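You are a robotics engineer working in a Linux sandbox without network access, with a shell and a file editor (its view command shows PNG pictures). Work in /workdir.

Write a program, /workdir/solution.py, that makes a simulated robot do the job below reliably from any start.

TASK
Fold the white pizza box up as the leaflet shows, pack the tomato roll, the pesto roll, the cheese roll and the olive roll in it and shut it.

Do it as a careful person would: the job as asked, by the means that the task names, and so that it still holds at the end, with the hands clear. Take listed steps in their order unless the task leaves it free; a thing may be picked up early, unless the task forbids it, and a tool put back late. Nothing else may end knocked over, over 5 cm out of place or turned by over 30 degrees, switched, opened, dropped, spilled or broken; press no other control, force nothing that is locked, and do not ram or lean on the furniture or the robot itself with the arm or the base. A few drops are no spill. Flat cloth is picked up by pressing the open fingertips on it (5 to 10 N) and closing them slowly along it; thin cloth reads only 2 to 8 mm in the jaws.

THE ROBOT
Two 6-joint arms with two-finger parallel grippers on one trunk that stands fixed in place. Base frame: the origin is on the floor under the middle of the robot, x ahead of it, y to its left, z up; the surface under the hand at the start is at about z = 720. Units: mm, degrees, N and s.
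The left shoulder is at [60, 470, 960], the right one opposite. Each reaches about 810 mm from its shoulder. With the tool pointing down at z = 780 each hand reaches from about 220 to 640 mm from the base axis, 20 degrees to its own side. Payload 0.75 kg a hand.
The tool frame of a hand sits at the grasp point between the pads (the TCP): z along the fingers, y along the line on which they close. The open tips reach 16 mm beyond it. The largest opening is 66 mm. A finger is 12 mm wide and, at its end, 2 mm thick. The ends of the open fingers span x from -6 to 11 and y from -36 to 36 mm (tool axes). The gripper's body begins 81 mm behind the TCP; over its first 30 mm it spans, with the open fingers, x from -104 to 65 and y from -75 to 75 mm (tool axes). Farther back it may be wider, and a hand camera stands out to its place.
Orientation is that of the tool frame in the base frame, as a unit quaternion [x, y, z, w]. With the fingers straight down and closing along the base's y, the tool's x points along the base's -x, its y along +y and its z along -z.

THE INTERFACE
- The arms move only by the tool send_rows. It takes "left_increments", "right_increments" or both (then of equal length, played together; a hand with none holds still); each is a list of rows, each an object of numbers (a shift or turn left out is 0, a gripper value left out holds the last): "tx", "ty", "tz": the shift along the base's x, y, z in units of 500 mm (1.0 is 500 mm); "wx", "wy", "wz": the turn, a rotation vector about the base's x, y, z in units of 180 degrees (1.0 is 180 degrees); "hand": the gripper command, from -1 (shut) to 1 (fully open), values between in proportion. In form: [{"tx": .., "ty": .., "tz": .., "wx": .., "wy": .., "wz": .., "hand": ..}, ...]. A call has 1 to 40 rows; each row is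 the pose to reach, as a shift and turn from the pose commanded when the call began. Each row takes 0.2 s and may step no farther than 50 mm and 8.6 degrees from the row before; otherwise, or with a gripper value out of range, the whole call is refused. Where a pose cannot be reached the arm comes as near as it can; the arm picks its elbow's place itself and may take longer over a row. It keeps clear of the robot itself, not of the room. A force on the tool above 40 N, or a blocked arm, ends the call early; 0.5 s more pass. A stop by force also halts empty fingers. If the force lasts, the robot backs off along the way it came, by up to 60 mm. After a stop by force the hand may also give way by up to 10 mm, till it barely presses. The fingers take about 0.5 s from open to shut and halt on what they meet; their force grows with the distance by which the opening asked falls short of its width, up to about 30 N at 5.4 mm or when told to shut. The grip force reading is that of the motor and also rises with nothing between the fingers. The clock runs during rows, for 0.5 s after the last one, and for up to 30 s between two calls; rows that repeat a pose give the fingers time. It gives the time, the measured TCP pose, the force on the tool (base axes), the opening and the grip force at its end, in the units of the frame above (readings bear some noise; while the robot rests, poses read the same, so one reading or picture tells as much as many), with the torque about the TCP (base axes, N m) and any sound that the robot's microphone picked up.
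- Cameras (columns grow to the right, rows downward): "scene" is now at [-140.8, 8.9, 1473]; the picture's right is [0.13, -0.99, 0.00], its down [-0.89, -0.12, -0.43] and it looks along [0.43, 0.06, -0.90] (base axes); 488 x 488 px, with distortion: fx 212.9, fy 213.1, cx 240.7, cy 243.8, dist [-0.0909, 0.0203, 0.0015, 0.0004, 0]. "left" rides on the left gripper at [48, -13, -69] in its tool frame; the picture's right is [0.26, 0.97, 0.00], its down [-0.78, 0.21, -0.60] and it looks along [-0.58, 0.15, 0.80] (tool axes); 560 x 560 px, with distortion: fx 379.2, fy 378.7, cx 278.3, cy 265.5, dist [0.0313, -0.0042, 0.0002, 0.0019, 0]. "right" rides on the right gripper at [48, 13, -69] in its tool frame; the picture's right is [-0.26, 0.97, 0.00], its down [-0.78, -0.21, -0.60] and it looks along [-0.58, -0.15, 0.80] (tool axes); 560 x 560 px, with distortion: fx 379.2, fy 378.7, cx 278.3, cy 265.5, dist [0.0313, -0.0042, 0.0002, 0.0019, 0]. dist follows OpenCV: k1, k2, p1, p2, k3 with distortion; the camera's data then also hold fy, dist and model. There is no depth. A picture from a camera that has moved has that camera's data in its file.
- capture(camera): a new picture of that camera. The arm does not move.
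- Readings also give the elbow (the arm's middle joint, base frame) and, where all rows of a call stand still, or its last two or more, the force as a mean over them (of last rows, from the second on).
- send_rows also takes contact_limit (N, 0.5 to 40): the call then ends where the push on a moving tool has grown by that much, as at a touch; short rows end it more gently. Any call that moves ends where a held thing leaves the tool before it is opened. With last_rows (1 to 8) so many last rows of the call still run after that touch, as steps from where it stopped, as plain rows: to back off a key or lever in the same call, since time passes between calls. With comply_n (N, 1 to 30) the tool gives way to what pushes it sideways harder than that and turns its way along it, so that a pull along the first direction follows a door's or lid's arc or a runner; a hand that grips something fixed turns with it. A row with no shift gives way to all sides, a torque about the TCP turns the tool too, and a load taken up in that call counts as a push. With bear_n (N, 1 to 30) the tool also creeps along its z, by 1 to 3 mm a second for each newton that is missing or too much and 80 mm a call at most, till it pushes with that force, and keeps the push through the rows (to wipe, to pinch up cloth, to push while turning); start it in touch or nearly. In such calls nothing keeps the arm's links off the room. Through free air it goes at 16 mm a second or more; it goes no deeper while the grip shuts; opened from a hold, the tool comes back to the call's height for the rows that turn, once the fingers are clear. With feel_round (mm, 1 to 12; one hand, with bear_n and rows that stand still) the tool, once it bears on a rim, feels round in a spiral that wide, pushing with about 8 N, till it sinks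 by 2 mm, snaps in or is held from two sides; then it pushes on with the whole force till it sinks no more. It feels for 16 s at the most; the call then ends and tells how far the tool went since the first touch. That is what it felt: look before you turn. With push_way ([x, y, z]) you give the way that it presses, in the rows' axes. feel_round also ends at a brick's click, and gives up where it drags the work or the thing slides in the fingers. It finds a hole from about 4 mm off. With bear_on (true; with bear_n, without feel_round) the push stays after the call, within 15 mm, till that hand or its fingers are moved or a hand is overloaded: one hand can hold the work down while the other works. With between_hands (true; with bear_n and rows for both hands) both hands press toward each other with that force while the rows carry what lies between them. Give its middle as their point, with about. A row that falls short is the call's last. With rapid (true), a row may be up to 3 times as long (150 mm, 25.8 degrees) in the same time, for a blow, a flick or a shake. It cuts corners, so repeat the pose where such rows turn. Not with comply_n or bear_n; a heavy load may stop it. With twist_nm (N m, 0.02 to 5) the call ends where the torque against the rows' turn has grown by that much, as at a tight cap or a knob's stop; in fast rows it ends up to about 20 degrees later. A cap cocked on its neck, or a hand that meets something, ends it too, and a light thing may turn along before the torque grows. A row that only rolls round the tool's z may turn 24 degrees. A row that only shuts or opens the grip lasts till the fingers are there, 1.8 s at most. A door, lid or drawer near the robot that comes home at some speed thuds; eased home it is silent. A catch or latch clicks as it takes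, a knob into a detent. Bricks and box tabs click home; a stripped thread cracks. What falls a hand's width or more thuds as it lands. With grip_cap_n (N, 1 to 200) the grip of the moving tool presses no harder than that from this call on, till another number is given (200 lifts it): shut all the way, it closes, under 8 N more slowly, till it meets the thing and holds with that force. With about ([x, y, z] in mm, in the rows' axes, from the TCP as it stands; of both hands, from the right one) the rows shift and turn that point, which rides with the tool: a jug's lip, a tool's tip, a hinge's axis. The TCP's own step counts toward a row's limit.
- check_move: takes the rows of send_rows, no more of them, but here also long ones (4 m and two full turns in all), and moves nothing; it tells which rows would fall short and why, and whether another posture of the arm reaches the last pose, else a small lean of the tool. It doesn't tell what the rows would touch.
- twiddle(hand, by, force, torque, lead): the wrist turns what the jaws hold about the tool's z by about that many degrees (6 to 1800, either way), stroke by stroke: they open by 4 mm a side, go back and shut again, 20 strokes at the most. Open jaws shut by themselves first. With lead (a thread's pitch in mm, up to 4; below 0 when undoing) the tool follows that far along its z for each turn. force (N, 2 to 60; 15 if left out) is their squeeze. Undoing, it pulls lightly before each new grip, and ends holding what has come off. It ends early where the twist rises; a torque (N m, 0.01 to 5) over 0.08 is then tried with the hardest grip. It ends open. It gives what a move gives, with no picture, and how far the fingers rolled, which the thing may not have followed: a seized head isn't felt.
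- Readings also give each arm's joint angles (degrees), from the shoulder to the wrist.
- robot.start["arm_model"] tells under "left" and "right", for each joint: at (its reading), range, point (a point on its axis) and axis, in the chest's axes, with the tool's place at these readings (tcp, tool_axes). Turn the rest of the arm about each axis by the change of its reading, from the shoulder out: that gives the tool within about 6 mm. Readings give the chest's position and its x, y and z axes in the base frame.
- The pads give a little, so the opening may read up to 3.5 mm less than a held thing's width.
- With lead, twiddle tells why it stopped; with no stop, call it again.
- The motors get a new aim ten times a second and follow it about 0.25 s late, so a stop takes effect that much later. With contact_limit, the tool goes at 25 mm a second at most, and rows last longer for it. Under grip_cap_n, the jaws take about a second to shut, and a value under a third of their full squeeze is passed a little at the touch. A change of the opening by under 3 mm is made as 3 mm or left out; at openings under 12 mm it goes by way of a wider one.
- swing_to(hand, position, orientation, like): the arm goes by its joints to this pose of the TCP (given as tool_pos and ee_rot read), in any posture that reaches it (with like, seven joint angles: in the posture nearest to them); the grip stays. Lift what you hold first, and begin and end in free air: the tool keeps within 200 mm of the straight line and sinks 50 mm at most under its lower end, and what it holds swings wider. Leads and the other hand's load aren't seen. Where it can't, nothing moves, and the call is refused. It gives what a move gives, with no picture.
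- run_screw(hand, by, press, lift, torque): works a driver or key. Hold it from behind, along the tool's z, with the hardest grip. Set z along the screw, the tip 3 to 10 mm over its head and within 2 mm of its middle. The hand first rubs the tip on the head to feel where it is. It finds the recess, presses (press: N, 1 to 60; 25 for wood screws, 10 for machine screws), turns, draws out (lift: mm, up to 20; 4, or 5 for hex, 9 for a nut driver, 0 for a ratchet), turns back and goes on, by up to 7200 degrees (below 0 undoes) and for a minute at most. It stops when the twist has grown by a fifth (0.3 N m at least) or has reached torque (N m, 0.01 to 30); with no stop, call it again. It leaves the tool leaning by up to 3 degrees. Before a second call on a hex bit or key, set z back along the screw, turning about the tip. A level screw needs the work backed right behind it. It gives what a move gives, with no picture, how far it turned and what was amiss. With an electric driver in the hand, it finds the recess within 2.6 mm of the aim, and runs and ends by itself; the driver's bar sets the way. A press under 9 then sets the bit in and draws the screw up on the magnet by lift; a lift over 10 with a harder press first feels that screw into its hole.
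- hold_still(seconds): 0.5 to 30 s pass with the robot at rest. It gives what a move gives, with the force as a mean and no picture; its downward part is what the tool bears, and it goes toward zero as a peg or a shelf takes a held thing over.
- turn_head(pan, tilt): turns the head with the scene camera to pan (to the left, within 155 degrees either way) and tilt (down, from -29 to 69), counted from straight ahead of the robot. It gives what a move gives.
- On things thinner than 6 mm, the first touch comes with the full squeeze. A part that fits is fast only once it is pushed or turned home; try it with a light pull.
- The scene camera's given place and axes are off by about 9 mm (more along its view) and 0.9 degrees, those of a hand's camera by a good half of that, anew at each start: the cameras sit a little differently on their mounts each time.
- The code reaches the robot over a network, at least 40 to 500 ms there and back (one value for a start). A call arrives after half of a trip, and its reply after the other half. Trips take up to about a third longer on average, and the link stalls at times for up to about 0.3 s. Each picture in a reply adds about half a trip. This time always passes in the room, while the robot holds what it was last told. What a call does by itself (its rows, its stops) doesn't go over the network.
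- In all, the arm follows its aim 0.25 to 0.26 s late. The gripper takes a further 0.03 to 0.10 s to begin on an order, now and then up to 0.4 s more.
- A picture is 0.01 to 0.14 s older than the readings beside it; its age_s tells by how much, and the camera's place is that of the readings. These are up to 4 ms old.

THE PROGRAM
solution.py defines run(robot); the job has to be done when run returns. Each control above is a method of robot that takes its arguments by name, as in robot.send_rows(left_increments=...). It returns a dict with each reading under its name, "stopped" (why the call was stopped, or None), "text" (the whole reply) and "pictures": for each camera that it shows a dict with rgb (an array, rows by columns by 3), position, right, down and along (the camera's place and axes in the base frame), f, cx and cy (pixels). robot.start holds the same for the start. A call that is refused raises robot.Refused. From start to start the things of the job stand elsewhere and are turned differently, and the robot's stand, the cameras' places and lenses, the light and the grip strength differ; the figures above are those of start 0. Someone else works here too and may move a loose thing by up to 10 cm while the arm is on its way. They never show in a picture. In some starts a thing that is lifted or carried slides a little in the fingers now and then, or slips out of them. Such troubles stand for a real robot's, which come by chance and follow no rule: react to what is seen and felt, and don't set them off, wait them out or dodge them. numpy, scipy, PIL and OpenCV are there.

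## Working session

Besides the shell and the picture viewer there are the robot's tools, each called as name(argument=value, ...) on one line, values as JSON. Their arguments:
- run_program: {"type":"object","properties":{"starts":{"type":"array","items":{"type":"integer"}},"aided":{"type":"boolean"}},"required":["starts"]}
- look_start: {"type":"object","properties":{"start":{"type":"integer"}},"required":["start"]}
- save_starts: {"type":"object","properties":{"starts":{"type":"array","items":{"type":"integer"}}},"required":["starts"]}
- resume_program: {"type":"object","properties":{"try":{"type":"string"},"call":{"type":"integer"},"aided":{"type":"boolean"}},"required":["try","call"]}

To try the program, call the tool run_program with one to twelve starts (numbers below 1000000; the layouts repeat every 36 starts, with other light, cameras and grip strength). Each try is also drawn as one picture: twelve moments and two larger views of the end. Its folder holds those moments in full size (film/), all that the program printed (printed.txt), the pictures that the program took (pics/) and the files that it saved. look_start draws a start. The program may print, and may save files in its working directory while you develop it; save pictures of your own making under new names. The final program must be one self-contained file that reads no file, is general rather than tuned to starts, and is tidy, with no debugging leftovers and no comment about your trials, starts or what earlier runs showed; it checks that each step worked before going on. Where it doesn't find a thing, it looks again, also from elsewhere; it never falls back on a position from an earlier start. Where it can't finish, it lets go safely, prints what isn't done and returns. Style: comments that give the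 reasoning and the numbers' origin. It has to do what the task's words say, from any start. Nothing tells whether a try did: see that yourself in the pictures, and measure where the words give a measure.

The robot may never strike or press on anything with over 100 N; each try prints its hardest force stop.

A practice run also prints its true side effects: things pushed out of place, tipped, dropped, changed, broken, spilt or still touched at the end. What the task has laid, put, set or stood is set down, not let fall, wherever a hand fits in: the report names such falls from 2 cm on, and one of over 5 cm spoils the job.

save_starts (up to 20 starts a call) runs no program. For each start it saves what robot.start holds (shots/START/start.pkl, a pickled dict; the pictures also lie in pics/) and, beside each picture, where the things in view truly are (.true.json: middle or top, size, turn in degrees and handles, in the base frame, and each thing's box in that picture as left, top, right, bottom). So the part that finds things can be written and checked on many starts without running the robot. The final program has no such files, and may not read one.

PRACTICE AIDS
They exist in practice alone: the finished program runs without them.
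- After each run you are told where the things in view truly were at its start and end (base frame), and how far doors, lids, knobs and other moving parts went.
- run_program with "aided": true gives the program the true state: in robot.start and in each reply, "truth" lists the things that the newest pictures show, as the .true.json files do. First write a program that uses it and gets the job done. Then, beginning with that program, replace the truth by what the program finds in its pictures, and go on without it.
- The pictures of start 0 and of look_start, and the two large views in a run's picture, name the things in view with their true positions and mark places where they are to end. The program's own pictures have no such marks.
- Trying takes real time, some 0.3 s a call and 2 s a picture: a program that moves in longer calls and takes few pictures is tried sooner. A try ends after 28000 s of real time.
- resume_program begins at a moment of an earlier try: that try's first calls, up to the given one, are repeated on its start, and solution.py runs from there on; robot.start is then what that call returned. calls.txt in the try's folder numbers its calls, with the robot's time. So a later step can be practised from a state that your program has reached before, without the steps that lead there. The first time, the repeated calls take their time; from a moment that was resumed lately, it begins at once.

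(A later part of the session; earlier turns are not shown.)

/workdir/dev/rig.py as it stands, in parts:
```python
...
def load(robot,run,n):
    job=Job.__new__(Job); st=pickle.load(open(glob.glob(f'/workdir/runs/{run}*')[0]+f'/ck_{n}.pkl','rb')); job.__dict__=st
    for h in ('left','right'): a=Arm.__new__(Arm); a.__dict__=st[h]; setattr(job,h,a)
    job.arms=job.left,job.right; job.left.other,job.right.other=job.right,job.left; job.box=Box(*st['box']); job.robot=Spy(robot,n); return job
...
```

```bash
cd /workdir && cat src/d_bench.py
```

```text
# -------------------------------------------------------------------- looking, holding, moving

class Bench(Rig):
    """The arms, and what they know of the things on the table."""

    def __init__(self, robot):
        super().__init__(robot)
        self.box, self.board = Box((430, 200, 0)), np.array([430, -150, 0.0])  # first guesses
        self.board_home = None  # where the board stood, once it has been moved
        self.wall_grip = None  # (spin, side lean) while the right hand pinches the front wall

    def obstacles(self):
        rolls = np.mgrid[-90:91:30, -90:91:30, 32:33].reshape(3, -1).T
        return np.vstack([self.box.cloud(), place(self.board, rolls)])

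    def move_to(self, arm, pose, opening=WIDE):
        self.travel(arm, pose, self.obstacles(), opening)

    def park(self, arm):
        self.move_to(arm, (SHOULDER[arm.side] + [280, 0, 60], DOWN))

    def shoot(self, arm):
        return View(self.robot.capture(camera=arm.side)['pictures'][arm.side], arm)

    def viewpoints(self, arm, target):
        """Poses from which the hand's camera faces target: the easiest, then ever other ones."""
        obstacles, poses, costs, used = self.obstacles(), [], [], []
        for heading, pitch, distance in product(range(-90, 91, 30), range(-25, 36, 15),
                                                (270, 330, 400, 480, 570, 680)):
            axes = rz(arm.heading(target) + heading) @ ry(pitch) @ DOWN
            position = target - axes @ (arm.eye[0] + arm.eye[1] * distance)
            # The leaflet stands at the table's far side, so the hand keeps to the near half.
            if position[0] < 480 and np.linalg.norm(obstacles - position, axis=1).min() > 90:
                poses.append((position, axes))
                costs.append(arm.strain(poses[-1:]) + abs(heading) / 6 + abs(pitch - 5) / 3
                             + abs(distance - 330) / 8)
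        unlike = np.full(len(poses), 60.0)
        while poses and min(costs) < np.inf:
            best = int(np.argmin(costs - unlike))
            yield poses[best]
            costs[best] = np.inf
            turns = [np.linalg.norm(rotvec(axes @ poses[best][1].T)) for _, axes in poses]
            unlike = np.minimum(unlike, turns)

    def views(self, arm, target, count):
        for pose in islice(self.viewpoints(arm, target), count):
            self.move_to(arm, pose)
            yield self.shoot(arm)

    def survey(self):
        """Find the box and the board roughly, with the head's camera."""
        for arm in self.arms:
            self.withdraw(arm)
        for pan in (None, 0, 30, -30):
            if pan is not None:
                self.robot.turn_head(pan=pan, tilt=60)
            view = View(self.robot.capture(camera='scene')['pictures']['scene'])
            box = self.box.but((430, 200, 0))
            score, spot = view.search(view.white, view.box_edges(box), box.spot, 260, range(-60, 61, 4), 11)
            board = find_board(view, (430, -150), 260)
            if score > 0.35 and board is not None:
                self.box, self.board = view.fit(box.but(spot), reaches=(3, 2))[0], board
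                return
        raise GiveUp('the box or the board is not to be seen')

    def calibrate(self, arm):
        """Find an arm's errors from seven pictures of the card that lies flat."""
        # The joints read up to a few degrees wrong, the wrist's most; the mount is nearly true.
        usual = np.repeat([1, 3, 3, 0.5], 3)

        def misses(x):
            return np.concatenate([x[:12] / usual, (x[12:] - self.box.spot) / doubt] + [
                0.5 * ((view.pixels(place(x[12:], points), view.corrected(x[:12])) - pixels) * normals).sum(1)
                for view, points, pixels, normals in seen])

        for _ in range(3):
            # The left arm sets the frame, and the right one is brought to agree with it.
            doubt = np.array([40, 40, 10] if arm is self.left else [2, 2, 0.4])
            seen, x = [], np.r_[arm.errors, self.box.spot]
            for view in self.views(arm, place(self.box.spot, [0, -20, 0]), 7):
                view.camera, box = view.corrected(x[:12]), self.box.but(x[12:])
                spot = view.search(view.white, view.box_edges(box), box.spot, 130, range(-16, 17, 2), 8)[1]
                box, (points, pixels, normals), counts = view.fit(box.but(spot), (), (20, 10, 5, 3), 3, 15)
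                flat = points[:, 2] < TABLE + CARD + 1
                if flat.sum() > 40 and counts[0].sum() > 0.5 * counts[1].sum():
                    points = (points - place(box.spot, [0, 0, 0])) @ rz(box.spot[2])
                    seen.append((view, points[flat], pixels[flat], normals[flat]))
                    x = least_squares(misses, x, max_nfev=8).x
            if len(seen) >= 4 and np.percentile(abs(misses(x)), 90) < 2 and abs(misses(x)[:15]).max() < 5:
                arm.errors, self.box = x[:12], self.box.but(x[12:])
                arm.goal = forward(arm.side, arm.aim + arm.errors[:6])
                return
            # The pictures disagree: the box has been moved between them.
            self.survey() if arm is self.left else self.look(self.left)
        raise GiveUp(f'the {arm.side} camera does not show the box clearly')

    def look(self, arm, *creases):
        """Measure the box's spot, and the angles of these creases, with a hand's camera."""
        for _ in range(2):
            target = self.box.crease(creases[-1] if creases else 'floor')[0]
            for view in self.views(arm, target, 3):
                box = view.locate(self.box, creases, 20) or view.locate(self.box, creases, 130)
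                if box:
                    self.box = box
                    return
            self.survey()
        raise GiveUp(f'the {(creases + ("box",))[0]} is not to be seen')

    def look_at_board(self):
        for _ in range(2):
            for view in self.views(self.right, place(self.board, [0, 0, BOARD_HEIGHT]), 3):
                board = find_board(view, self.board, 140)
                if board is not None:
                    self.board = board
                    return view
            self.survey()
        raise GiveUp('the board is not to be seen')

    def hover(self, arm, pose_of, opening):
        """Come to pose_of(), and see from there that the box is still where it was."""
        self.move_to(arm, pose_of(), opening)
        box, _, (found, sought) = self.shoot(arm).fit(self.box, (), (14, 7, 4), 4)
        if found.sum() > max(15, 0.4 * sought.sum()):
            self.box = box
        elif sought.sum() > 20:
            before = self.box.spot
            self.look(arm)
            if np.hypot(*(self.box.spot - before)[:2]) > 10:
                raise Astray
            self.move_to(arm, pose_of(), opening)

    def land(self, arm, pose_of, opening, force):
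        """Set the fingers down on the box at pose_of() and press with that force."""
        self.hover(arm, lambda: moved(arm.above(pose_of(), 24), 45 * UP), opening)
        self.touch_down(arm, pose_of(), force)

    def touch_down(self, arm, pose, force):
        self.go(arm, arm.above(pose, 24), free=True)
        self.go(arm, arm.above(pose, 7), mm=8, free=True)
        self.go(arm, pose, mm=4)
        self.go(arm, pose, push=-force * UP, rest=1)

    def hold(self, arm, u, v, opening=WIDE):
        """Pin the flat card down at (u, v), with the hand leaning out of the other one's way."""
        def pose(lean):
            point = place(self.box.spot, [u, v, CARD])
            return leaning(point, arm.heading(point), lean)

        if arm.push.any():
            if np.linalg.norm(arm.tip() - place(self.box.spot, [u, v, CARD])) < 15:
                return
            self.rise(arm)
        lean = arm.choose(range(0, 43, 3), lambda k: [pose(k), arm.above(pose(k), 24)],
                          lambda k: abs(k - 35) / 2)
        self.land(arm, lambda: pose(lean), opening, 10)

    def withdraw(self, arm):
        """Let go of the box and get out of the way."""
        if arm is self.right and self.wall_grip:
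            self.grip(arm, 30, rest=1)
            self.wall_grip = None
        if arm.tip()[2] < TABLE + 65:
            self.rise(arm)
        self.park(arm)

    def across(self, point, spin, lean=0, side_lean=0, gap=0, spot=None):
        """The hand over the box's middle line, with its body leaning toward the front by lean.

        With a spin of 0 or 180 it closes along v, and a gap puts the rear fingertip (below 0,
        the front one) on the point (v, z); with 90 or -90 it closes along u.
        """
        spot = self.box.spot if spot is None else spot
        axes = rz(spot[2]) @ rx(lean) @ ry(-side_lean) @ rz(spin) @ DOWN
        return at(place(spot, [0, *point]), axes, gap * ray(spin)[0])

    def slide(self, spot):
        """Bring the box to a spot, by the best handle that it offers so far."""
        spot, angles = np.array(spot, float), self.box.angles
        for attempt in range(5):
            off = self.box.spot - spot
            if np.hypot(*off[:2]) < 10 + 3 * attempt and abs(off[2]) < 3 + attempt:
                return
            with suppress(Astray):
                if angles['lid'] > 45:
                    self.drag_box(spot, [0, 45, 54], 6 + 2 * attempt)
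                elif angles['front wall'] > 80:
                    self.carry_by_front(spot)
                elif max(angles['far side'], angles['near side']) > 70:
                    self.carry_by_side(spot)
                else:
                    self.drag_box(spot, [0, 40, CARD], 7 + 3 * attempt)
                self.box = self.box.but(spot)
            self.look(self.left)
        raise GiveUp('the box does not slide')

    def drag_box(self, spot, point, force):
        """Fingers grip the card better than the table does, so pressing on it is enough."""
        def pose(where, spin):
            return at(place(where, point), rz(where[2] + spin) @ DOWN)

        arm = self.left
        self.withdraw(self.right)
        spin = arm.choose(range(0, 360, 30), lambda k: [arm.above(pose(self.box.spot, k), 24),
                                                        pose(self.box.spot, k), pose(spot, k)])
        self.land(arm, lambda: pose(self.box.spot, spin), WIDE, force)
        self.go(arm, pose(spot, spin), mm=10, degrees=2.5, push=-force * UP)
        self.rise(arm)

    def carry_by_side(self, spot):
        def pose(where, way):
            out, spin, v, lean = way
            axes = rz(where[2]) @ ry(4 * out) @ rx(lean) @ rz(spin) @ DOWN
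            return at(place(where, [101 * out, v, 28]), axes)

        arm = self.left
        self.withdraw(self.right)
        sides = [out for out, name in ((-1, 'near side'), (1, 'far side')) if self.box.angles[name] > 70]
        way = arm.choose(product(sides, (90, -90), (-60, 0, 60), range(-30, 31, 15)),
                         lambda w: [pose(where, w) for where in np.linspace(self.box.spot, spot, 3)],
                         lambda w: abs(w[3]) + abs(w[2]) / 20)
        self.pinch(arm, lambda: pose(self.box.spot, way), 70 * UP)
        self.go(arm, pose(spot, way), degrees=4, rest=1)
        self.grip(arm, 30, rest=1)
        self.rise(arm)

    def pinch(self, arm, pose_of, away):
        """Shut the fingers on upright card at pose_of(), coming from away."""
        self.hover(arm, lambda: moved(pose_of(), away), 44)
        self.go(arm, pose_of(), free=True)
        self.grip(arm, 0)

    def take_front(self):
        """Pinch the double front wall, in a way that reaches all the spots for the lid's folds."""
        def pose(way, spot=None):
            return self.across((-90.5, 34), way[0], 0, way[1], spot=spot)

        if not self.wall_grip:
            way = self.right.choose(product((0, 180), range(0, 31, 10)),
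                                    lambda w: [pose(w, spot) for spot in (None, *WING_SPOTS.values())],
                                    lambda w: w[1] / 5)
            self.pinch(self.right, lambda: pose(way), 70 * UP)
            self.wall_grip = way

    def carry_by_front(self, spot):
        self.take_front()
        spin, side_lean = self.wall_grip
        self.go(self.right, self.across((-90.5, 33.5), spin, 0, side_lean, spot=spot), mm=12, degrees=4, rest=1)

    def slide_board(self, goal):
        """Drag the board to goal (x, y), with the fingers pressed on it between the rolls."""
        arm = self.right
        for attempt in range(5):
            view = self.look_at_board()
            if np.hypot(*(self.board[:2] - goal)) < 12 + 3 * attempt:
                return
            middle = place(self.board, [0, 0, BOARD_HEIGHT])
            tops = [top for _, top in find_rolls(view, middle + ROLL_HEIGHT * UP, 140)]

            def crowding(point):
                return sum(max(0, 58 - np.hypot(*(top - point)[:2])) for top in tops)

            point = min(place(self.board, np.mgrid[-50:51:5, -50:51:5, 12:13].reshape(3, -1).T),
                        key=lambda p: 10 * crowding(p) + np.linalg.norm(p - middle))
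            shift = np.array([*(goal - self.board[:2]), 0])

            pose = arm.choose((leaning(point, arm.heading(point) + heading, lean)
                               for heading, lean in product((0, -20, 20), range(0, 41, 5))),
                              lambda p: [moved(p, 80 * UP), arm.above(p, 24), p, moved(p, shift)],
                              lambda p: np.degrees(np.arccos(-p[1][2, 2])) / 2)
            self.move_to(arm, moved(pose, 80 * UP), 34)
            tops = [top for _, top in find_rolls(self.shoot(arm), point + ROLL_HEIGHT * UP, 110)]
            if crowding(point) > 12:  # the board or a roll has been moved meanwhile
                continue
            if self.board_home is None:
                self.board_home = self.board[:2]
            force = 12 + 4 * attempt
            self.go(arm, moved(pose, 35 * UP), free=True)
            self.touch_down(arm, pose, force)
            self.go(arm, moved(pose, shift), mm=8, push=-force * UP)
            self.rise(arm)
            self.board = self.board + shift
        raise GiveUp('the board does not slide')
```

```bash
cd /workdir && cat src/e_job.py
```

```text
# ----------------------------------------------------------------------------------- the job

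# Where the box lies for each fold: there both hands reach it, and stay clear of each other,
# of the robot's platform and of the leaflet.
SIDE_SPOTS = {'far side': (395, 260, 0), 'near side': (445, 230, 0)}
EAR_SPOT, FRONT_SPOT, LID_SPOT, PACK_SPOT = (412, 258, 0), (420, 78, 0), (420, 40, 0), (420, 12, 0)
WING_SPOTS = {'far wing': (385, 20, 0), 'near wing': (460, 20, 0)}
BOARD_LIMIT = -160  # at those spots the blank and the right hand need the table down to this y
SLOTS = ((40, 38), (-40, 38), (40, -32), (-40, -32))  # (u, v) of the rolls in the box


class Job(Bench):
    """The folds. A crease springs back to three fifths of its deepest bend, 88 degrees at most."""

    def fold(self, name, enough, spot, stroke, *creases):
        """Repeat a stroke until the crease is seen to rest at enough degrees."""
        for _ in range(4):
            if self.box.angles[name] >= enough:
                return
            with suppress(Astray):
                self.slide(spot)
                stroke(name)
            self.look(self.left, name, *creases)
        if self.box.angles[name] < 0.9 * enough:
            raise GiveUp(f'the {name} does not stay folded')

    def expect(self, name, angle):
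        self.box = self.box.but(angles={name: angle})

    def astride(self, name, way, tilt, out, height, gap, tip):
        """The hand across a crease on the table, tilted inward, with its inner (-1) or outer (1)
        fingertip so far out from the crease and so high over the table."""
        (origin, axes), (sense, along) = self.box.crease(name), way
        return at(origin + axes @ [out, along, height - CARD / 2],
                  axes @ ry(-tilt) @ rz(-90 * sense) @ DOWN, tip * sense * gap)

    def nip(self, name):
        """Start a flat flap: one finger stands behind its crease, the other takes it by its cut
        edge, and the hand rocks up on the first."""
        arm, angle = self.left, self.box.angles[name]
        behind, top, down = 7, 42 if 'side' in name else 36, -12 * UP
        held = behind + ray(angle) @ [PANELS[name].width, CARD / 2]
        gap = min(WIDE, held + 7.5)

        def standing(way, tilt, out, gap):
            return self.astride(name, way, tilt, out, CARD, gap, -1)

        def tip(which):
            origin, axes = self.box.crease(name)
            return (arm.tip(which * way[0]) - origin) @ axes

        way = arm.choose(product((1, -1), (0, -15, -30)),
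                         lambda w: [arm.above(standing(w, 0, -behind, gap), 24)]
                         + [standing(w, tilt, -behind, held) for tilt in np.linspace(0, top, 8)],
                         lambda w: abs(w[1]) / 15)
        self.land(arm, lambda: standing(way, 0, -behind, gap), gap, 12)
        # Rocking onto the outer finger shows at what tilt that one just clears the table.
        out, _, inner_height = tip(-1)
        self.go(arm, self.astride(name, way, -6, out + gap - 0.3, 0, gap, 1), push=down, degrees=3, rest=1)
        level = np.clip(np.degrees((tip(1)[2] - inner_height) / gap), -4.5, -1) + 0.6
        self.go(arm, standing(way, level, out, gap), push=down, degrees=3)
        # 10 N hold the edge and do not buckle the card.
        press = down - 2.5 * self.box.crease(name)[1][:, 0]
        self.go(arm, standing(way, level, out, held), opening=held - 8, grip_cap_n=10, push=press, rest=3)
        out, held = tip(-1)[0], arm.gap
        for first, last in ((level, 20), (20, top)):
            self.play({arm: [(standing(way, tilt, out, held), held - 9, press) for tilt in span(first, last, 3.5)]})
        self.wait(2)
        gaps = np.linspace(arm.gap, min(WIDE, arm.gap + 12), 5)[1:]
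        self.play({arm: [(standing(way, top, out, g), g, share * press)
                         for g, share in zip(gaps, (0.5, 0.2, 0, 0))]}, grip_cap_n=200)
        self.go(arm, moved(arm.goal, 8 * UP), moved(arm.goal, 70 * UP), mm=12, free=True)

    def sweep(self, name):
        """Get one finger under a started side and push it right over, to 152 degrees."""
        arm, start, width, goal = self.left, self.box.angles[name], PANELS[name].width, 152

        def pose(way, angle, shift=(0, 0)):
            if angle <= 90:  # the finger's inner face bears on the flap's edge
                point = ray(angle) @ [width, CARD / 2], np.clip(width * ray(angle)[1] - 14, 4, width - 11.5)
            else:  # and then its end on the flap's face
                point = (width - 13) * ray(angle) + CARD / 2 * ray(angle - 90) + [0, CARD / 2]
            return self.astride(name, way, np.interp(angle, [90, 160], [-6, -8]), *np.add(point, shift), gap(angle), 1)

        def gap(angle):
            return np.interp(angle, [30, 90], [56, 40])

        def waypoint(angle, share=1):
            out, up = (np.interp(angle, [start, start + 25, 100, 140], [0, 2, 3, 6]) * ray(angle + 90)
                       - np.interp(angle, [40, 60], [2, 0]) * ray(angle))
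            return pose(way, angle), gap(angle), share * self.box.crease(name)[1] @ [out, 0, up]

        self.hold(self.right, 0, -135)
        way = arm.choose(product((1, -1), (-20, 10)), lambda w: [pose(w, a) for a in np.linspace(start, goal, 8)])
        self.hover(arm, lambda: pose(way, start, (8, 75)), gap(start))
        self.go(arm, pose(way, start, (8, 0)), free=True)
        self.go(arm, pose(way, start), push=waypoint(start)[2], mm=4)
        self.play({arm: [waypoint(angle) for angle in span(start, goal, 5)]})
        self.wait(14)  # the crease creeps while it is held
        self.play({arm: [waypoint(angle, (angle - 112) / 40) for angle in span(goal, 112, 11)]})
        self.go(arm, pose(way, 90, (12, 3)), pose(way, 90, (12, 67)), mm=12, free=True)
        self.expect(name, 86)

    def bend(self, name, grip, goal, aims, away=None):
        """Pinch a raised flap grip mm from its crease and turn it to goal degrees and back.

        The hand comes from away, or else from the flap's end; aim is its angle to that end.
        """
        arm, start, rest = self.left, self.box.angles[name], min(88, 0.6 * goal)

        def pose(way, angle):
            (sense, aim), (origin, axes) = way, self.box.crease(name)
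            axes = axes @ ry(-angle)
            if away is not None:
                aim *= np.sign(away @ axes[:, 1])
            return at(origin + grip * axes[:, 0], axes @ rz(aim) @ [[0, 0, -1], [-sense, 0, 0], [0, sense, 0]])

        def back(way, angle):
            return -50 * pose(way, angle)[1][:, 2] if away is None else away

        way = arm.choose(product((1, -1), aims),
                         lambda w: [moved(pose(w, start), back(w, start))]
                         + [pose(w, angle) for angle in np.linspace(start, goal, 12)]
                         + [moved(pose(w, rest), back(w, rest))], lambda w: abs(w[1] - aims[0]) / 2)
        self.pinch(arm, lambda: pose(way, start), back(way, start))
        self.go(arm, *(pose(way, angle) for angle in span(start, goal, 6)), mm=30, rest=1)
        self.wait(6)
        self.go(arm, *(pose(way, angle) for angle in span(goal, rest, 6)), mm=30)
        self.grip(arm, 22, rest=1)
        self.go(arm, moved(arm.goal, back(way, rest)), free=True)
        self.expect(name, rest)

    def get_ready(self):
        self.survey()
        for arm in self.arms:
            self.calibrate(arm)
            self.park(arm)

    def board_reach(self):
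        """How far the board reaches from its middle along y."""
        return 100 * abs(ray(self.board[2])).sum()

    def make_room(self):
        self.look_at_board()
        if self.board[1] + self.board_reach() > BOARD_LIMIT + 10:
            self.slide_board(np.array([np.clip(self.board[0], 380, 405), BOARD_LIMIT - self.board_reach()]))
        self.park(self.right)

    def raise_sides(self):
        self.look(self.left)
        for name, spot in SIDE_SPOTS.items():
            self.fold(name, 12, spot, self.nip)
            self.fold(name, 83, spot, self.sweep)
            self.withdraw(self.right)

    def turn_in_ears(self):
        def stroke(name):
            # The right hand holds the far corner of the inner wall for the near ears, and so on.
            self.hold(self.right, 70 if 'near' in name else -55, -175, 30)
            self.bend(name, 42, 158, (90, 80, 100, 70, 110), 65 * UP)

        for side, end in product(('near', 'far'), ('front', 'back')):
            self.fold(f'{side} {end} ear', 82, EAR_SPOT, stroke)
        self.withdraw(self.right)

    def start_inner_wall(self):
        self.fold('inner wall', 11, EAR_SPOT, self.nip)
        self.slide(FRONT_SPOT)
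        self.park(self.left)
        self.calibrate(self.right)  # now that the box is near it

    def roll_front(self):
        """Lift the front wall from below, roll it over the ears and pinch it together."""
        arm, bent = self.right, self.box.angles['inner wall']

        def face(wall, top, inner, distance):
            return outer_face(-1, (51.1, 6.9, distance), (wall, top, inner))

        def press(wall, top, inner, distance, gap, force, below=0):
            return face(wall, top, inner, distance) - [0, below], 40, gap, force * ray(90 - wall - top - inner)

        def straddle(top, inner, distance, height, push):
            """The rear finger on the inner wall, the front one against the front wall."""
            point = face(90, top, inner, distance)
            return point, bearing(point - [-95.5, height]), np.hypot(*(point - [-95.5, height])), push

        edge = face(0, 0, bent, 49.5)
        under = min(edge[1] - 3, 9)
        # Each step: the rear fingertip's (v, z), the lean, the opening and the push along (v, z).
        lift = [(edge - [12, under], 40, 0, (0, 0)), (edge - [-4, under], 40, 0, (0, 0))]
        lift += [press(wall, 6, bent + 10, 47, 0, 1, share * under)
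                 for wall, share in ((8, 1), (16, 1), (25, 0.9), (35, 0.7), (45, 0.4))]
        # Pressing near the creases bends the wall top first, and the inner wall only after it.
        lift += [press(58, 6, bent + 10, 36, 0, 1), press(72, 6, bent + 8, 24, 5, 1.5),
                 press(82, 5, bent + 4, 14, 10, 2), press(89, 5, bent + 3, 10, 15, 3),
                 press(90, 25, bent + 12, 10, 20, 6), press(90, 50, bent + 12, 10, 25, 6),
                 press(90, 70, bent + 10, 10, 30, 7), press(90, 88, bent, 10, 34, 10)]
        tuck = [straddle(90, 25, 16, 27, (1, -5)), straddle(94, 35, 24, 25, (1, -4)),
                straddle(95, 46, 32, 21, (0, -3)), straddle(95, 54, 40, 14, (0, -3)),
                ((-65, 6), 0, 30.5, (0, -2))]

        def waypoints(way, steps):
            spin, side_lean = way
            return [(self.across(point, spin, lean, side_lean * max(0, 1 - lean / 46), gap), gap,
                     rz(self.box.spot[2]) @ [0, *push]) for point, lean, gap, push in steps]

        self.hold(self.left, 0, 65)
        way = arm.choose(product((0, 180), (0, 10, 20)),
                         lambda w: [waypoint[0] for waypoint in waypoints(w, lift + tuck)], lambda w: w[1] / 3)
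        self.hover(arm, lambda: moved(waypoints(way, lift)[0][0], 70 * UP), 0)
        self.go(arm, waypoints(way, lift)[0][0], free=True)
        self.trace(arm, waypoints(way, lift[1:]))
        self.wait(4)
        self.trace(arm, waypoints(way, tuck))
        for gap, height in ((26, 6), (20, 6.5), (14, 7), (0, 8)):
            middle = -95.5 + max(gap, 10) / 2, height
            self.go(arm, self.across(middle, way[0], 0, way[1]), opening=gap, rest=2)
        self.box = self.box.but(angles={'front wall': 90, 'wall top': 87, 'inner wall': 93})
        return way

    def seat_front(self, way):
        """Work the inner wall's tabs into their slots, from a pinch low on the double wall."""
        arm = self.right
        for cap in (6, 2.5):
            self.grip(arm, 0, cap, rest=5)
        for cap in (200, 5):
            self.grip(arm, 0, cap, rest=3)
            for lean in (-3, -6, 0):
                self.go(arm, self.across((-90.5, 8), way[0], lean, way[1]), push=-4 * UP, rest=2)
        self.grip(arm, 18, rest=3)
        self.rise(arm)
        spin = arm.choose((90, -90), lambda k: [self.across((-87, 55), k)])
        self.land(arm, lambda: self.across((-87, 55), spin), 60, 4)
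        for force in (10, 18):
            self.go(arm, self.across((-87, 53), spin), push=-force * UP, rest=2)
        self.rise(arm, 50)

    def lock_front(self):
        """The tabs click as they take."""
        self.clicks = 0
        way = self.roll_front()
        for _ in range(4):
            self.seat_front(way)
            if self.clicks:
                break
            self.pinch(self.right, lambda: self.across((-90.5, 8), way[0], 0, way[1]), 70 * UP)
        self.rise(self.left)
        self.park(self.right)
        self.look(self.left, 'front wall')
        if self.box.angles['front wall'] < 82:
            raise GiveUp('the front wall does not lock')

    def lift_lid(self, name):
        """Get under the lid's started flap and raise the back wall, which then rests a third up."""
        arm, bent = self.left, self.box.angles['lid flap']
        start = self.box.angles[name]

        def face(wall, lid, flap, distance):
            return outer_face(1, (51, 178, distance), (wall, lid, flap))

        edge = face(start, 0, bent, 41.5)
        under = min(edge[1] - 3, 9)
        steps = [(edge + [12, -under], 40), (edge + [-5, -under], 40)]
        steps += [(face(wall, min(wall, 8), bent + 2, distance) - [0, share * under], np.interp(wall, [10, 50], [40, 55]))
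                  for wall, share, distance in ((4, 1, 38), (10, 1, 38), (18, 1, 38), (28, 0.8, 38), (38, 0.5, 38),
                                                (48, 0.2, 34), (58, 0, 26), (68, 0, 14), (78, 0, 1), (86, 0, 1), (92, 0, 1))
                  if wall > start]

        def poses(spin):
            return [self.across(point, spin, -lean) for point, lean in steps]

        self.take_front()
        spin = arm.choose((0, 180), poses)
        self.hover(arm, lambda: moved(poses(spin)[0], 70 * UP), 0)
        self.go(arm, poses(spin)[0], free=True)
        self.go(arm, poses(spin)[1], mm=5)
        self.go(arm, *poses(spin)[2:], mm=12)
        self.wait(6)
        self.go(arm, *(moved(arm.goal, rz(self.box.spot[2]) @ [0, v, z]) for v, z in ((60, 10), (130, 5), (170, 5))))
        self.expect(name, 34)

    def raise_back(self):
        self.fold('lid flap', 10, FRONT_SPOT, self.nip)
        self.fold('back wall', 24, LID_SPOT, self.lift_lid, 'lid', 'lid flap')

    def fold_lid_flaps(self):
        def wing(name):
            self.take_front()
            self.bend(name, 33, 164, (60, 65), 75 * self.box.crease('lid flap')[1][:, 0])

        def flap(name):
            self.take_front()
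            self.look(self.left, 'back wall', name)
            self.bend(name, 16, 130, (0, 15, -15, 30, -30))

        for name, spot in WING_SPOTS.items():
            self.fold(name, 84, spot, wing)
        self.fold('lid flap', 70, PACK_SPOT, flap)
        self.park(self.left)
        self.withdraw(self.right)

    def packed_rolls(self):
        """(u, v) of the rolls that lie in the box."""
        self.look(self.right)
        tops = find_rolls(self.shoot(self.right), place(self.box.spot, [0, 0, CARD + ROLL_HEIGHT]), 150)
        spots = [((top - place(self.box.spot, [0, 0, 0])) @ rz(self.box.spot[2]))[:2] for _, top in tops]
        return [spot for spot in spots if (abs(spot) < 85).all()]

    def loose_rolls(self, view, middle, reach):
        """(filling, the middle of its underside) of the rolls on the board and on the table."""
        rolls = []
        for height in (BOARD_HEIGHT, 0):
            for name, top in find_rolls(view, np.array([*middle[:2], TABLE + height + ROLL_HEIGHT]), reach):
                on_board, in_box = ((abs((top[:2] - spot[:2]) @ rz(spot[2])[:2, :2]) < BOARD_HALF).all()
                                    for spot in (self.board, self.box.spot))
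                if on_board == bool(height) and not in_box:
                    rolls.append((name, top - ROLL_HEIGHT * UP))
        return sorted(rolls, key=lambda roll: ROLLS.index(roll[0]))

    def next_roll(self):
        rolls = self.loose_rolls(self.look_at_board(), self.board, 260)
        for spot in (self.board, (self.board + self.box.spot) / 2):
            for view in self.views(self.right, place(spot, [0, 0, 0]), 0 if rolls else 3):
                rolls = rolls or self.loose_rolls(view, spot, 320)
        return rolls[0][1] if rolls else None

    def move_roll(self, source, slot):
        arm, target = self.right, place(self.box.spot, [*slot, CARD + 1])

        def around(point, heading, lean, height=0):
            """The hand round a roll, its lower corner 3.5 mm above the roll's underside."""
            axes = rz(arm.heading(point) + heading) @ ry(-lean) @ DOWN
            sink = 8.5 - 6 * ray(lean)[1]
            return at(point + (12 + height) * UP + axes[:, 2] * sink / ray(lean)[0], axes)

        def room(pose):
            """Between the walls and the open fingers, which thicken toward the hand."""
            corners = np.array([[4.3 + x * (6 + 0.07 * d), y * (33 + 0.26 * d), 16 - d]
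                                for d, x, y in product(range(0, 80, 8), (1, -1), (1, -1))])
            u, v, z = ((pose[0] + corners @ pose[1].T - place(self.box.spot, [0, 0, 0])) @ rz(self.box.spot[2])).T
            return np.min([97.5 - abs(u), v + 85.6, 89 - v], 0)[z < 58].min()

        heading, lean = arm.choose(product(range(-40, 41, 10), range(0, 36, 5)),
                                   lambda w: [around(target, *w, z) for z in (0, 70)],
                                   lambda w: w[1] / 3 + abs(w[0]) / 10 + 5 * max(0, 10 - room(around(target, *w))))
        over_box = around(target, heading, lean, 62)
        spin = arm.choose(range(-70, 71, 10),
                          lambda k: [around(source, k, lean)] + line(around(source, k, lean, 54), over_box, 40, 15),
                          lambda k: abs(k) / 10)
        self.move_to(arm, around(source, spin, lean, 65))
        near = [top for _, top in find_rolls(self.shoot(arm), source + ROLL_HEIGHT * UP, 60)
                if np.hypot(*(top - source)[:2]) < 25]
        if not near:
            raise Astray
        source = near[0] - ROLL_HEIGHT * UP
        # Dough keeps a dent from 7 N on; half of that carries a roll.
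        self.go(arm, around(source, spin, lean, 24), free=True, grip_cap_n=3.5)
        self.go(arm, around(source, spin, lean), mm=8, free=True)
        self.grip(arm, 0, 3.5, rest=6)
        carry = ((around(source, spin, lean, TABLE + 66 - source[2]), 15), (over_box, 25),
                 (around(target, heading, lean, 12), 15), (around(target, heading, lean), 4))
        for pose, mm in carry:
            if arm.gap < 35:  # the fingers are empty
                break
            self.go(arm, pose, mm=mm, free=mm > 4, carrying=True)
        self.grip(arm, 62, 3.5)
        self.rise(arm)

    def pack(self):
        for _ in range(10):
            packed = self.packed_rolls()
            source = self.next_roll() if len(packed) < len(ROLLS) else None
            if source is None:
                break

            def crowding(slot):
                return sum(max(0, 66 - np.hypot(*(spot - slot))) for spot in packed)

            slots = [np.add(slot, shift) for slot in SLOTS for shift in product((0, -10, 10), repeat=2)]
            with suppress(Astray):
                self.move_roll(source, min(slots, key=crowding))
        if len(packed) < len(ROLLS):
            raise GiveUp(f'only {len(packed)} rolls are in the box')

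    def close_lid(self):
        """The left hand pushes the lid over; the right one holds the box, then guides the flap in."""
        left, right, start = self.left, self.right, self.box.angles['back wall']

        def face(angle, distance):  # the back wall takes the first 90 degrees, the lid the rest
            return outer_face(1, (51, distance), (min(angle, 90), max(angle - 90, 0)))

        def brace(angle):
            """One finger presses the lid near its crease, the other backs the back wall."""
            v, z = [95.5, 35] - face(angle, 50)
            return face(angle, 50), bearing([v, -z]), np.hypot(v, z)

        def pushing(spin, point, lean, gap):
            return self.across(point, spin, -lean, gap=-gap), gap, NO_PUSH

        def horn(v, z):
            return self.across((v, z), horn_spin, 35)

        def flap_at(angle, flap, z):
            root, end = (outer_face(1, (51, 178, d), (90, angle - 90, flap)) for d in (1, 40))
            return horn(root[0] + (end[0] - root[0]) * (z - root[1]) / (end[1] - root[1]), z)

        steps = [(face(start, 166) + 25 * ray(start - 90) + [25, 0], 50, 0),
                 (face(start, 166) + 8 * ray(start - 90), 50, 0), (face(start + 8, 166), 50, 0)]
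        steps += [(face(angle, distance), lean, gap) for angle, distance, lean, gap in (
            (52, 166, 50, 0), (62, 160, 50, 0), (72, 150, 50, 0), (84, 135, 50, 0), (96, 118, 50, 0),
            (108, 95, 50, 20), (120, 72, 48, 40), (132, 56, 45, 58), (144, 50, 42, 62), (155, 50, 38, 62))
            if angle > start + 8]
        horn_spin = right.choose((90, -90), lambda k: [right.above(self.across((-90.5, 54), k, 35), h) for h in (0, 24)])
        self.land(right, lambda: horn(-90.5, 54), 40, 8)
        spin = left.choose((0, 180), lambda k: [pushing(k, *step)[0] for step in steps + [brace(180)]])
        first, behind = pushing(spin, *steps[0])[0], rz(self.box.spot[2]) @ [0, 30, 0]
        self.move_to(left, moved(first, behind + 130 * UP), 0)
        self.go(left, moved(first, behind + 10 * UP), first, free=True)
        self.trace(left, [pushing(spin, *step) for step in steps[1:]], mm=10)
        self.go(right, horn(-92, 64), horn(-125, 80), mm=10)
        self.play({left: [pushing(spin, *brace(angle)) for angle in (157, 159, 161, 161)]})
        # The flap rests short of a right angle, so it is pushed 10 degrees past one as it goes in.
        self.go(right, flap_at(161, 101, 82), mm=5, rest=1)
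        for way in (((163, 76), (165, 70), (167, 65)), ((169, 63), (171, 63))):
            self.play({left: [pushing(spin, *brace(angle)) for angle, _ in way],
                       right: [(flap_at(angle, 99, z), 40, NO_PUSH) for angle, z in way]})
        self.go(right, horn(-110, 70), mm=8)
        self.play({left: [pushing(spin, *brace(angle)) for angle in (173, 175, 177, 179, 180)]})
        self.go(right, horn(-110, 85), horn(-72, 75), mm=12)
        self.go(right, horn(-72, 55), mm=4)
        self.go(right, horn(-72, 54), push=-8 * UP, rest=2)
        self.wait(10)
        self.box = self.box.but(angles={'back wall': 90, 'lid': 90, 'lid flap': 90})
        for arm in self.arms:
            self.rise(arm)

    def shut(self):
        self.slide(PACK_SPOT)
        self.look(self.left, 'back wall')
        self.close_lid()
        self.park(self.right)
        self.look(self.left, 'lid')
        if self.box.angles['lid'] < 86:
            raise GiveUp('the lid does not stay shut')

    def put_board_back(self):
        if self.board_home is None:
            return
        clear = self.board_home[1] + self.board_reach() + 130
        if self.box.spot[1] < clear:
            self.slide((self.box.spot[0], clear + 10, 0))
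        self.park(self.left)
        self.slide_board(self.board_home)

    def steps(self):
        return (self.get_ready, self.make_room, self.raise_sides, self.turn_in_ears, self.start_inner_wall,
                self.lock_front, self.raise_back, self.fold_lid_flaps, self.pack, self.shut, self.put_board_back)


def run(robot):
    job = Job(robot)
    try:
        for step in job.steps():
            step()
        print('The box is folded, packed and shut.')
    except (GiveUp, Astray, robot.Refused) as reason:
        print(f'Not done, from "{step.__name__.replace("_", " ")}" on: {reason}')
    for arm in job.arms:
        with suppress(GiveUp, robot.Refused):
            job.withdraw(arm)
```

```bash
cd /workdir && cat dev/mk && cat dev/rig.py && cat dev/L.py && cat dev/d2.py && cat dev/d4.py && cat dev/dry2.py && ls runs | tail -8
```

```text
#!/bin/bash
# mk [last step|-] [run call] : dev build ; mk final
cd /workdir
if [ "$1" = final ]; then cat src/*.py > solution.py; python3 -m py_compile solution.py; exit; fi
cat src/*.py dev/rig.py > solution.py
[ -n "$X" ] && cat dev/$X.py >> solution.py
[ -z "$1" -o "$1" = - ] && echo "LAST=None" >> solution.py || echo "LAST='$1'" >> solution.py
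[ -z "$2" ] && echo "RESUME=None" >> solution.py || echo "RESUME=('$2',$3)" >> solution.py
python3 -m py_compile solution.py


# ===== dev harness
import pickle,os,sys,glob,time,traceback
np.set_printoptions(precision=1,suppress=True,linewidth=200)
DRY=os.getcwd()=='/tmp/dry'
TRUE={'near side':'left side','far side':'right side','near front ear':'left front ear','far front ear':'right front ear','near back ear':'left back ear','far back ear':'right back ear','near wing':'left lid wing','far wing':'right lid wing'}
SHORT={n:''.join(w[0] for w in n.split()).upper() for n in PANELS if n!='floor'}; SHORT.update({'far wing':'FWG','near wing':'NWG'})
class Spy:
    def __init__(s,robot,n=0):
        s.r=robot; s.start=robot.start; s.Refused=robot.Refused; s.n=n; s.T={}; s.now={}; s.note(robot.start); s.views=[]; s.clock=0; s.calls=[]
    def note(s,r):
        s.last=r; s.clock=r.get('clock',getattr(s,'clock',0))
        if 'truth' in r:
            t=r['truth']; t=t['things'] if isinstance(t,dict) else t
            s.now={x['name'].replace('white pizza box','').strip():x for x in t}; s.T.update(s.now)
    def __getattr__(s,k):
        f=getattr(s.r,k)
        def g(**kw):
            r=f(**kw); s.n+=1; s.note(r)
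            s.calls.append((s.n,k,sys._getframe(1).f_code.co_name,[x.name for x in traceback.extract_stack()][-7:-1],{a:b for a,b in r.items() if a not in('pictures','truth')},{a:(t.get('now'),t.get('centre'),t.get('yaw')) for a,t in s.now.items()}))
            snd=[l for l in r['text'].split('\n') if 'heard' in l or 'approached as far' in l]
            if snd or r['stopped']: print('  !',s.n,[x.name for x in traceback.extract_stack() if x.name not in('send','play','go','g','<module>')][-2:],(r['stopped'] or '')[:60],[l[:60] for l in snd])
            return r
        return g
    def angles(s): return {n:s.now[TRUE.get(n,n)]['now'] for n in SHORT if TRUE.get(n,n) in s.now and 'now' in s.now[TRUE.get(n,n)]}
    def state(s):
        b=s.now.get('')
        return (f"{b['centre'][:2]} y{b['yaw']:.0f} " if b else '')+' '.join(f'{SHORT[n]}{a:.0f}' for n,a in s.angles().items() if abs(a)>.5)
def watch(cls,name,after):
    f=getattr(cls,name)
    def g(self,*a,**k):
        r=f(self,*a,**k); after(self,r,*a); return r
    g.__name__=name; setattr(cls,name,g)
def _shot(job,view,arm):
    s=job.robot; s.views.append(dict(n=s.n,side=arm.side,q=arm.q.copy(),errors=arm.errors.copy(),spot=job.box.spot,angles=job.box.angles,board=job.board,truth=s.now,pic=s.last['pictures'][arm.side],why=[x.name for x in traceback.extract_stack()][-6:-2]))
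def _look(job,r,arm,*creases):
    s=job.robot; A=s.angles(); b=s.now.get(''); d=job.box.spot-[*b['centre'][:2],b['yaw']] if b else job.box.spot
    print(f" {s.n}look{arm.side[0]} {d.round().astype(int)}",*[f"{SHORT[n]}{job.box.angles[n]:.0f}/{A.get(n,np.nan):.0f}" for n in creases],end=';')
def _op(name): return lambda job,r,*a: print(f' {name}',end='')
watch(Bench,'shoot',_shot); watch(Bench,'look',_look)
watch(Bench,'calibrate',lambda job,r,arm:print(f' {job.robot.n}cal',arm.errors[:6],job.box.spot,end=';'))
watch(Bench,'look_at_board',lambda job,r:print(f' {job.robot.n}board',job.board.round(),job.robot.now.get('serving board',{}).get('centre','')[:2],end=';'))
for _n in ('nip','sweep','bend','roll_front','seat_front','lift_lid','move_roll','close_lid'): watch(Job,_n,_op(_n))
for _n in ('drag_box','carry_by_side','survey'): watch(Bench,_n,_op(_n))
def save(job):
    s=job.robot; job.robot=None
    state=dict(job.__dict__,arms=None,left={k:v for k,v in job.left.__dict__.items() if k!='other'},right={k:v for k,v in job.right.__dict__.items() if k!='other'},box=(job.box.spot,job.box.angles))
    job.robot=s; pickle.dump(state,open(f'ck_{s.n}.pkl','wb'))
def load(robot,run,n):
    job=Job.__new__(Job); st=pickle.load(open(glob.glob(f'/workdir/runs/{run}*')[0]+f'/ck_{n}.pkl','rb')); job.__dict__=st
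    for h in ('left','right'): a=Arm.__new__(Arm); a.__dict__=st[h]; setattr(job,h,a)
    job.arms=job.left,job.right; job.left.other,job.right.other=job.right,job.left; job.box=Box(*st['box']); job.robot=Spy(robot,n); return job
def drive(job,steps):
    s=job.robot
    try:
        for step in steps:
            job.stage=step.__name__; step(); job.done=step.__name__; save(job); print(f'\n== {step.__name__} ck{s.n} t{s.clock:.0f} {s.state() if VERBOSE else ""}')
        for arm in job.arms: job.withdraw(arm)
        print('END',s.state())
    except Exception as e:
        print('\nFAILED',s.n,repr(e),[f'{x.name}:{x.lineno}' for x in traceback.extract_tb(e.__traceback__)][1:],s.state())
    finally:
        if not DRY: pickle.dump(s.views,open('views.pkl','wb')); pickle.dump(s.calls,open('calls.pkl','wb'))
VERBOSE=True
def run(robot):
    job=load(robot,*RESUME) if RESUME else Job(Spy(robot))
    steps=list(job.steps()); names=[f.__name__ for f in steps]
    first=names.index(job.done)+1 if RESUME else 0
    drive(job,steps[first:names.index(LAST)+1 if LAST else None])
import glob,pickle,sys,os
for _f in sorted(glob.glob('/workdir/src/*.py')): exec(compile(open(_f).read(),_f,'exec'))
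np.set_printoptions(precision=1,suppress=True,linewidth=200)
TRUE={'near side':'left side','far side':'right side','near front ear':'left front ear','far front ear':'right front ear','near back ear':'left back ear','far back ear':'right back ear','near wing':'left lid wing','far wing':'right lid wing'}
def rdir(r): 
    a,_,b=r.partition(':'); return sorted(glob.glob(f'/workdir/runs/{a}_start{b or "*"}'))[0]
def views(r): return pickle.load(open(rdir(r)+'/views.pkl','rb'))
def calls(r): return pickle.load(open(rdir(r)+'/calls.pkl','rb'))
class A: pass
def view_of(d):
    a=A(); a.side,a.q,a.errors=d['side'],d['q'],d['errors']; return View(d['pic'],a)
def draw(v,box=None,size=420,tag='',found=None):
    im=v.rgb[...,::-1].astype(np.uint8).copy()
    if box is not None:
        for p in v.pixels(v.box_edges(box)[0]):
            if abs(p).max()<2000: cv2.circle(im,tuple(p.round().astype(int).tolist()),1,(0,0,255),-1)
    if found is not None:
        for p in found: cv2.circle(im,tuple(p.round().astype(int).tolist()),2,(0,200,0),-1)
    im=cv2.resize(im,(size,size),interpolation=cv2.INTER_AREA); cv2.putText(im,str(tag),(3,20),0,.6,(0,255,0),2); return im
def grid(ims,w=4):
    ims=list(ims); w=min(w,len(ims))
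    while len(ims)%w: ims.append(ims[0]*0)
    cv2.imwrite('/workdir/v/a.png',np.vstack([np.hstack(ims[i:i+w]) for i in range(0,len(ims),w)]))
exec(open('/workdir/dev/L.py').read())
def replay(V,verbose=True):
    b=Bench.__new__(Bench); arm=A(); arm.side=V[0]['side']; arm.errors=V[0]['errors']; arm.aim=V[0]['q']; b.left=arm if arm.side=='left' else None
    b.box=Box(V[0]['spot'],V[0]['angles']); b.views=lambda *a:(view_of(d) for d in V)
    def fail(*a): raise GiveUp
    b.survey=b.look=fail
    global least_squares
    ls=least_squares
    def spy(f,x,**k):
        o=ls(f,x,**k)
        if len(x)==15 and f.__name__=='misses' and verbose: print('  ',len(o.fun),o.x,np.percentile(abs(o.fun),[50,90]).round(2).tolist(),abs(o.fun[:15]).max().round(1))
        return o
    least_squares=spy
    try: b.calibrate(arm); return arm.errors,b.box.spot
    except GiveUp: return None
    finally: least_squares=ls
if __name__=='__main__':
    V=views('061:26'); print(replay(V[:7]))
    V=views('061:0'); print(replay(V[:7])); print(replay(V[7:14]))
exec(open('/workdir/dev/L.py').read())
import json
ims=[];out=[]
for s in range(36):
    st=pickle.load(open(f'shots/{s}/start.pkl','rb')); T={t['name']:t for f in glob.glob(f'shots/{s}/pics/*.true.json') for t in json.load(open(f))['things']}
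    v=View(st['pictures']['scene']); t=T['white pizza box']; box=Box([*t['centre'][:2],t['yaw']])
    b=v.fit(Box(v.search(v.white,v.box_edges(box),box.spot,44,range(-4,5,2),6)[1]),reaches=(3,2))[0]; off=b.spot-box.spot
    g,rgb,ok=v.from_above(v.rgb,np.array([420+off[0],200,720]),400,4)
    L=np.log(rgb[...,0]+10); step=np.median(L[3:]-L[:-3],1); xs=g[:-3,0,0]+6-off[0]
    m=(xs<400)&(xs>180); e=xs[m][step[m]>.3].max() if (step[m]>.3).any() else 0
    out.append((e,s,t['centre'][0],round(off[0]),round(step[m&(xs>e+20)].max(),2),T.get('teal gym shorts',{}).get('centre',[0])[0]))
    im=np.ascontiguousarray(rgb[::-1,::-1,::-1]).astype(np.uint8)[:160]
    for x,c in ((e,(0,0,255)),(600,(255,0,0)),(700,(255,0,0))): k=int(199-(x-20)/4); cv2.line(im,(0,k),(199,k),c)
    cv2.putText(im,str(s),(5,14),0,.5,(0,255,255),1); ims.append(im)
order=np.argsort([o[0] for o in out]); grid([ims[i] for i in order],9)
for i in order: print([round(float(x),2) for x in out[i]],end=' ')
"""Kinematic dry run of the new program: vision is replaced by the expected outcome."""
import sys,pickle,os,json,glob
sys.path.insert(0,'/workdir/dev')
from dry import Mock
s=sys.argv[1]; st=pickle.load(open(f'/workdir/shots/{s}/start.pkl','rb'))
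T={t['name']:t for f in glob.glob(f'/workdir/shots/{s}/pics/*.true.json') for t in json.load(open(f))['things']}
os.makedirs('/tmp/dry',exist_ok=True); os.chdir('/tmp/dry')
exec(compile(open('/workdir/solution.py').read(),'solution','exec'))
RESUME=LAST=None; VERBOSE=False
ROLLPOS=[np.array(T[k+' roll']['centre'],float) for k in ROLLS]; PACKED=[]
def cal(self,arm):
    if arm is self.left: b=T['white pizza box']; self.box=Box([*b['centre'][:2],b['yaw']])
    n=0
    for p in islice(self.viewpoints(arm,place(self.box.spot,[0,-20,0])),7): self.move_to(arm,p); n+=1
    if n<7: print('DRY WARN few views',arm.side,n)
Bench.calibrate=cal
def look(self,arm,*creases):
    self.move_to(arm,next(self.viewpoints(arm,self.box.crease(creases[-1] if creases else 'floor')[0])))
    if creases and self.box.angles[creases[0]]<1: self.expect(creases[0],15)
Bench.look=look
Bench.shoot=lambda self,arm:None
Bench.hover=lambda self,arm,pose_of,opening:self.move_to(arm,pose_of(),opening)
def lab(self): self.move_to(self.right,next(self.viewpoints(self.right,place(self.board,[0,0,12]))))
Bench.look_at_board=lab
def find_rolls(view,middle,reach): return [('tomato',middle)] if reach==60 else []
Job.packed_rolls=lambda self:(self.look(self.right),list(PACKED))[1]
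def nxt(self): self.look_at_board(); return place(self.board,[45*(-1)**len(PACKED),45*(-1)**(len(PACKED)//2),12])
Job.next_roll=nxt
_mr=Job.move_roll
def mr(self,source,slot): Arm.gap=property(lambda a:47,lambda a,v:0); _mr(self,source,slot); del Arm.gap; PACKED.append(slot)
Job.move_roll=mr
_sf=Job.seat_front
def sf(self,w): _sf(self,w); self.clicks=2
Job.seat_front=sf
m=Mock(st); run(m); print('DRY OK',m.n,'calls',round(m.t),'s')
055_start35
056_start35
057_start35
058_start35
059_start35
060_start35
061_start0
061_start26
```

View /workdir/start0/pics/000_scene.png

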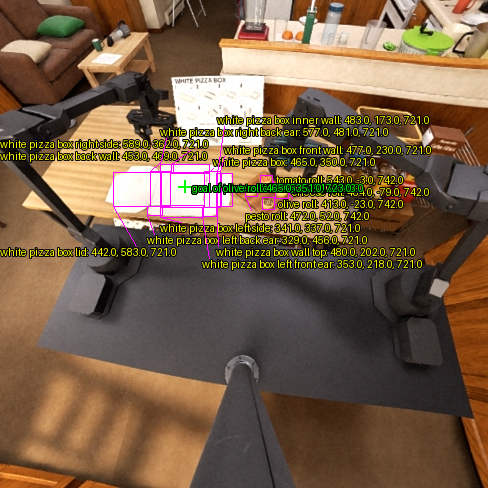

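```bash
cd /workdir && python3 dev/d4.py; echo; python3 - <<'E'
import json,glob
for s in (0,5,14,20,26,29,33,19,21,34):
    T={t['name']:t for f in glob.glob(f'shots/{s}/pics/*.true.json') for t in json.load(open(f))['things']}
    print(s,{k:(t['centre'][:2],t.get('yaw'),t.get('size')) for k,t in T.items() if not k.startswith('white pizza box ') and 'roll' not in k})
E
```

```text
[234.0, 3.0, 356.0, -16.0, 0.02, 659.0] [234.0, 7.0, 449.0, -9.0, 0.04, 0.0] [234.0, 9.0, 447.0, 4.0, 0.04, 709.0] [234.0, 16.0, 413.0, 12.0, 0.01, 0.0] [234.0, 22.0, 455.0, 5.0, 0.02, 0.0] [238.0, 23.0, 414.0, -23.0, 0.01, 0.0] [238.0, 12.0, 446.0, 1.0, 0.04, 0.0] [238.0, 6.0, 422.0, -17.0, 0.0, 0.0] [238.0, 30.0, 443.0, 7.0, 0.02, 0.0] [238.0, 35.0, 417.0, 10.0, 0.05, 0.0] [242.0, 11.0, 351.0, 4.0, 0.0, 0.0] [242.0, 10.0, 367.0, 6.0, 0.0, 0.0] [242.0, 15.0, 415.0, -2.0, 0.03, 0.0] [242.0, 2.0, 366.0, 18.0, 0.01, 659.0] [242.0, 4.0, 400.0, 2.0, 0.01, 0.0] [242.0, 25.0, 400.0, 5.0, 0.01, 0.0] [242.0, 28.0, 397.0, 5.0, 0.01, 0.0] [242.0, 27.0, 410.0, 3.0, 0.0, 0.0] [242.0, 24.0, 424.0, -22.0, 0.02, 709.0] [242.0, 18.0, 471.0, 13.0, 0.02, 0.0] [242.0, 32.0, 468.0, 1.0, 0.02, 0.0] [242.0, 1.0, 388.0, -6.0, 0.0, 0.0] [246.0, 8.0, 421.0, 11.0, 0.0, 0.0] [246.0, 17.0, 451.0, -7.0, 0.06, 0.0] [246.0, 13.0, 471.0, 9.0, 0.04, 0.0] [250.0, 31.0, 459.0, 5.0, 0.0, 0.0] [286.0, 29.0, 485.0, -6.0, 0.04, 0.0] [286.0, 33.0, 450.0, 10.0, 0.01, 0.0] [290.0, 0.0, 465.0, -5.0, 0.05, 0.0] [298.0, 20.0, 503.0, 0.0, 0.02, 0.0] [298.0, 14.0, 457.0, 12.0, 0.04, 0.0] [298.0, 5.0, 475.0, -1.0, 0.02, 0.0] [302.0, 26.0, 510.0, 8.0, 0.03, 0.0] [338.0, 21.0, 533.0, 8.0, 0.04, 0.0] [342.0, 19.0, 538.0, -5.0, 0.04, 0.0] [342.0, 34.0, 529.0, -3.0, 0.02, 0.0] 
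0 {'white pizza box': ([465.0, 350.0], 6.0, [198.0, 188.0, 3.0])}
5 {'white pizza box': ([475.0, 231.0], -15.0, [198.0, 188.0, 3.0]), 'serving board': ([497.0, -135.0], 129.0, [190.0, 200.0, 12.0])}
14 {'white pizza box': ([457.0, 262.0], -20.0, [198.0, 188.0, 3.0]), 'serving board': ([454.0, -134.0], -180.0, [190.0, 200.0, 12.0])}
20 {'white pizza box': ([503.0, 340.0], 16.0, [198.0, 188.0, 3.0]), 'serving board': ([464.0, -56.0], 148.0, [190.0, 200.0, 12.0])}
26 {'white pizza box': ([510.0, 374.0], 34.0, [198.0, 188.0, 3.0]), 'serving board': ([473.0, 1.0], -108.0, [190.0, 200.0, 12.0])}
29 {'white pizza box': ([485.0, 336.0], -21.0, [198.0, 188.0, 3.0]), 'serving board': ([511.0, -103.0], -32.0, [190.0, 200.0, 12.0])}
33 {'white pizza box': ([450.0, 226.0], -24.0, [198.0, 188.0, 3.0]), 'serving board': ([487.0, -163.0], -124.0, [190.0, 200.0, 12.0])}
19 {'white pizza box': ([538.0, 346.0], 5.0, [198.0, 188.0, 3.0]), 'serving board': ([497.0, -51.0], -78.0, [190.0, 200.0, 12.0])}
21 {'white pizza box': ([533.0, 305.0], -2.0, [198.0, 188.0, 3.0]), 'serving board': ([475.0, -17.0], 7.0, [190.0, 200.0, 12.0])}
34 {'white pizza box': ([529.0, 293.0], 11.0, [198.0, 188.0, 3.0]), 'serving board': ([513.0, -91.0], 135.0, [190.0, 200.0, 12.0])}
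```

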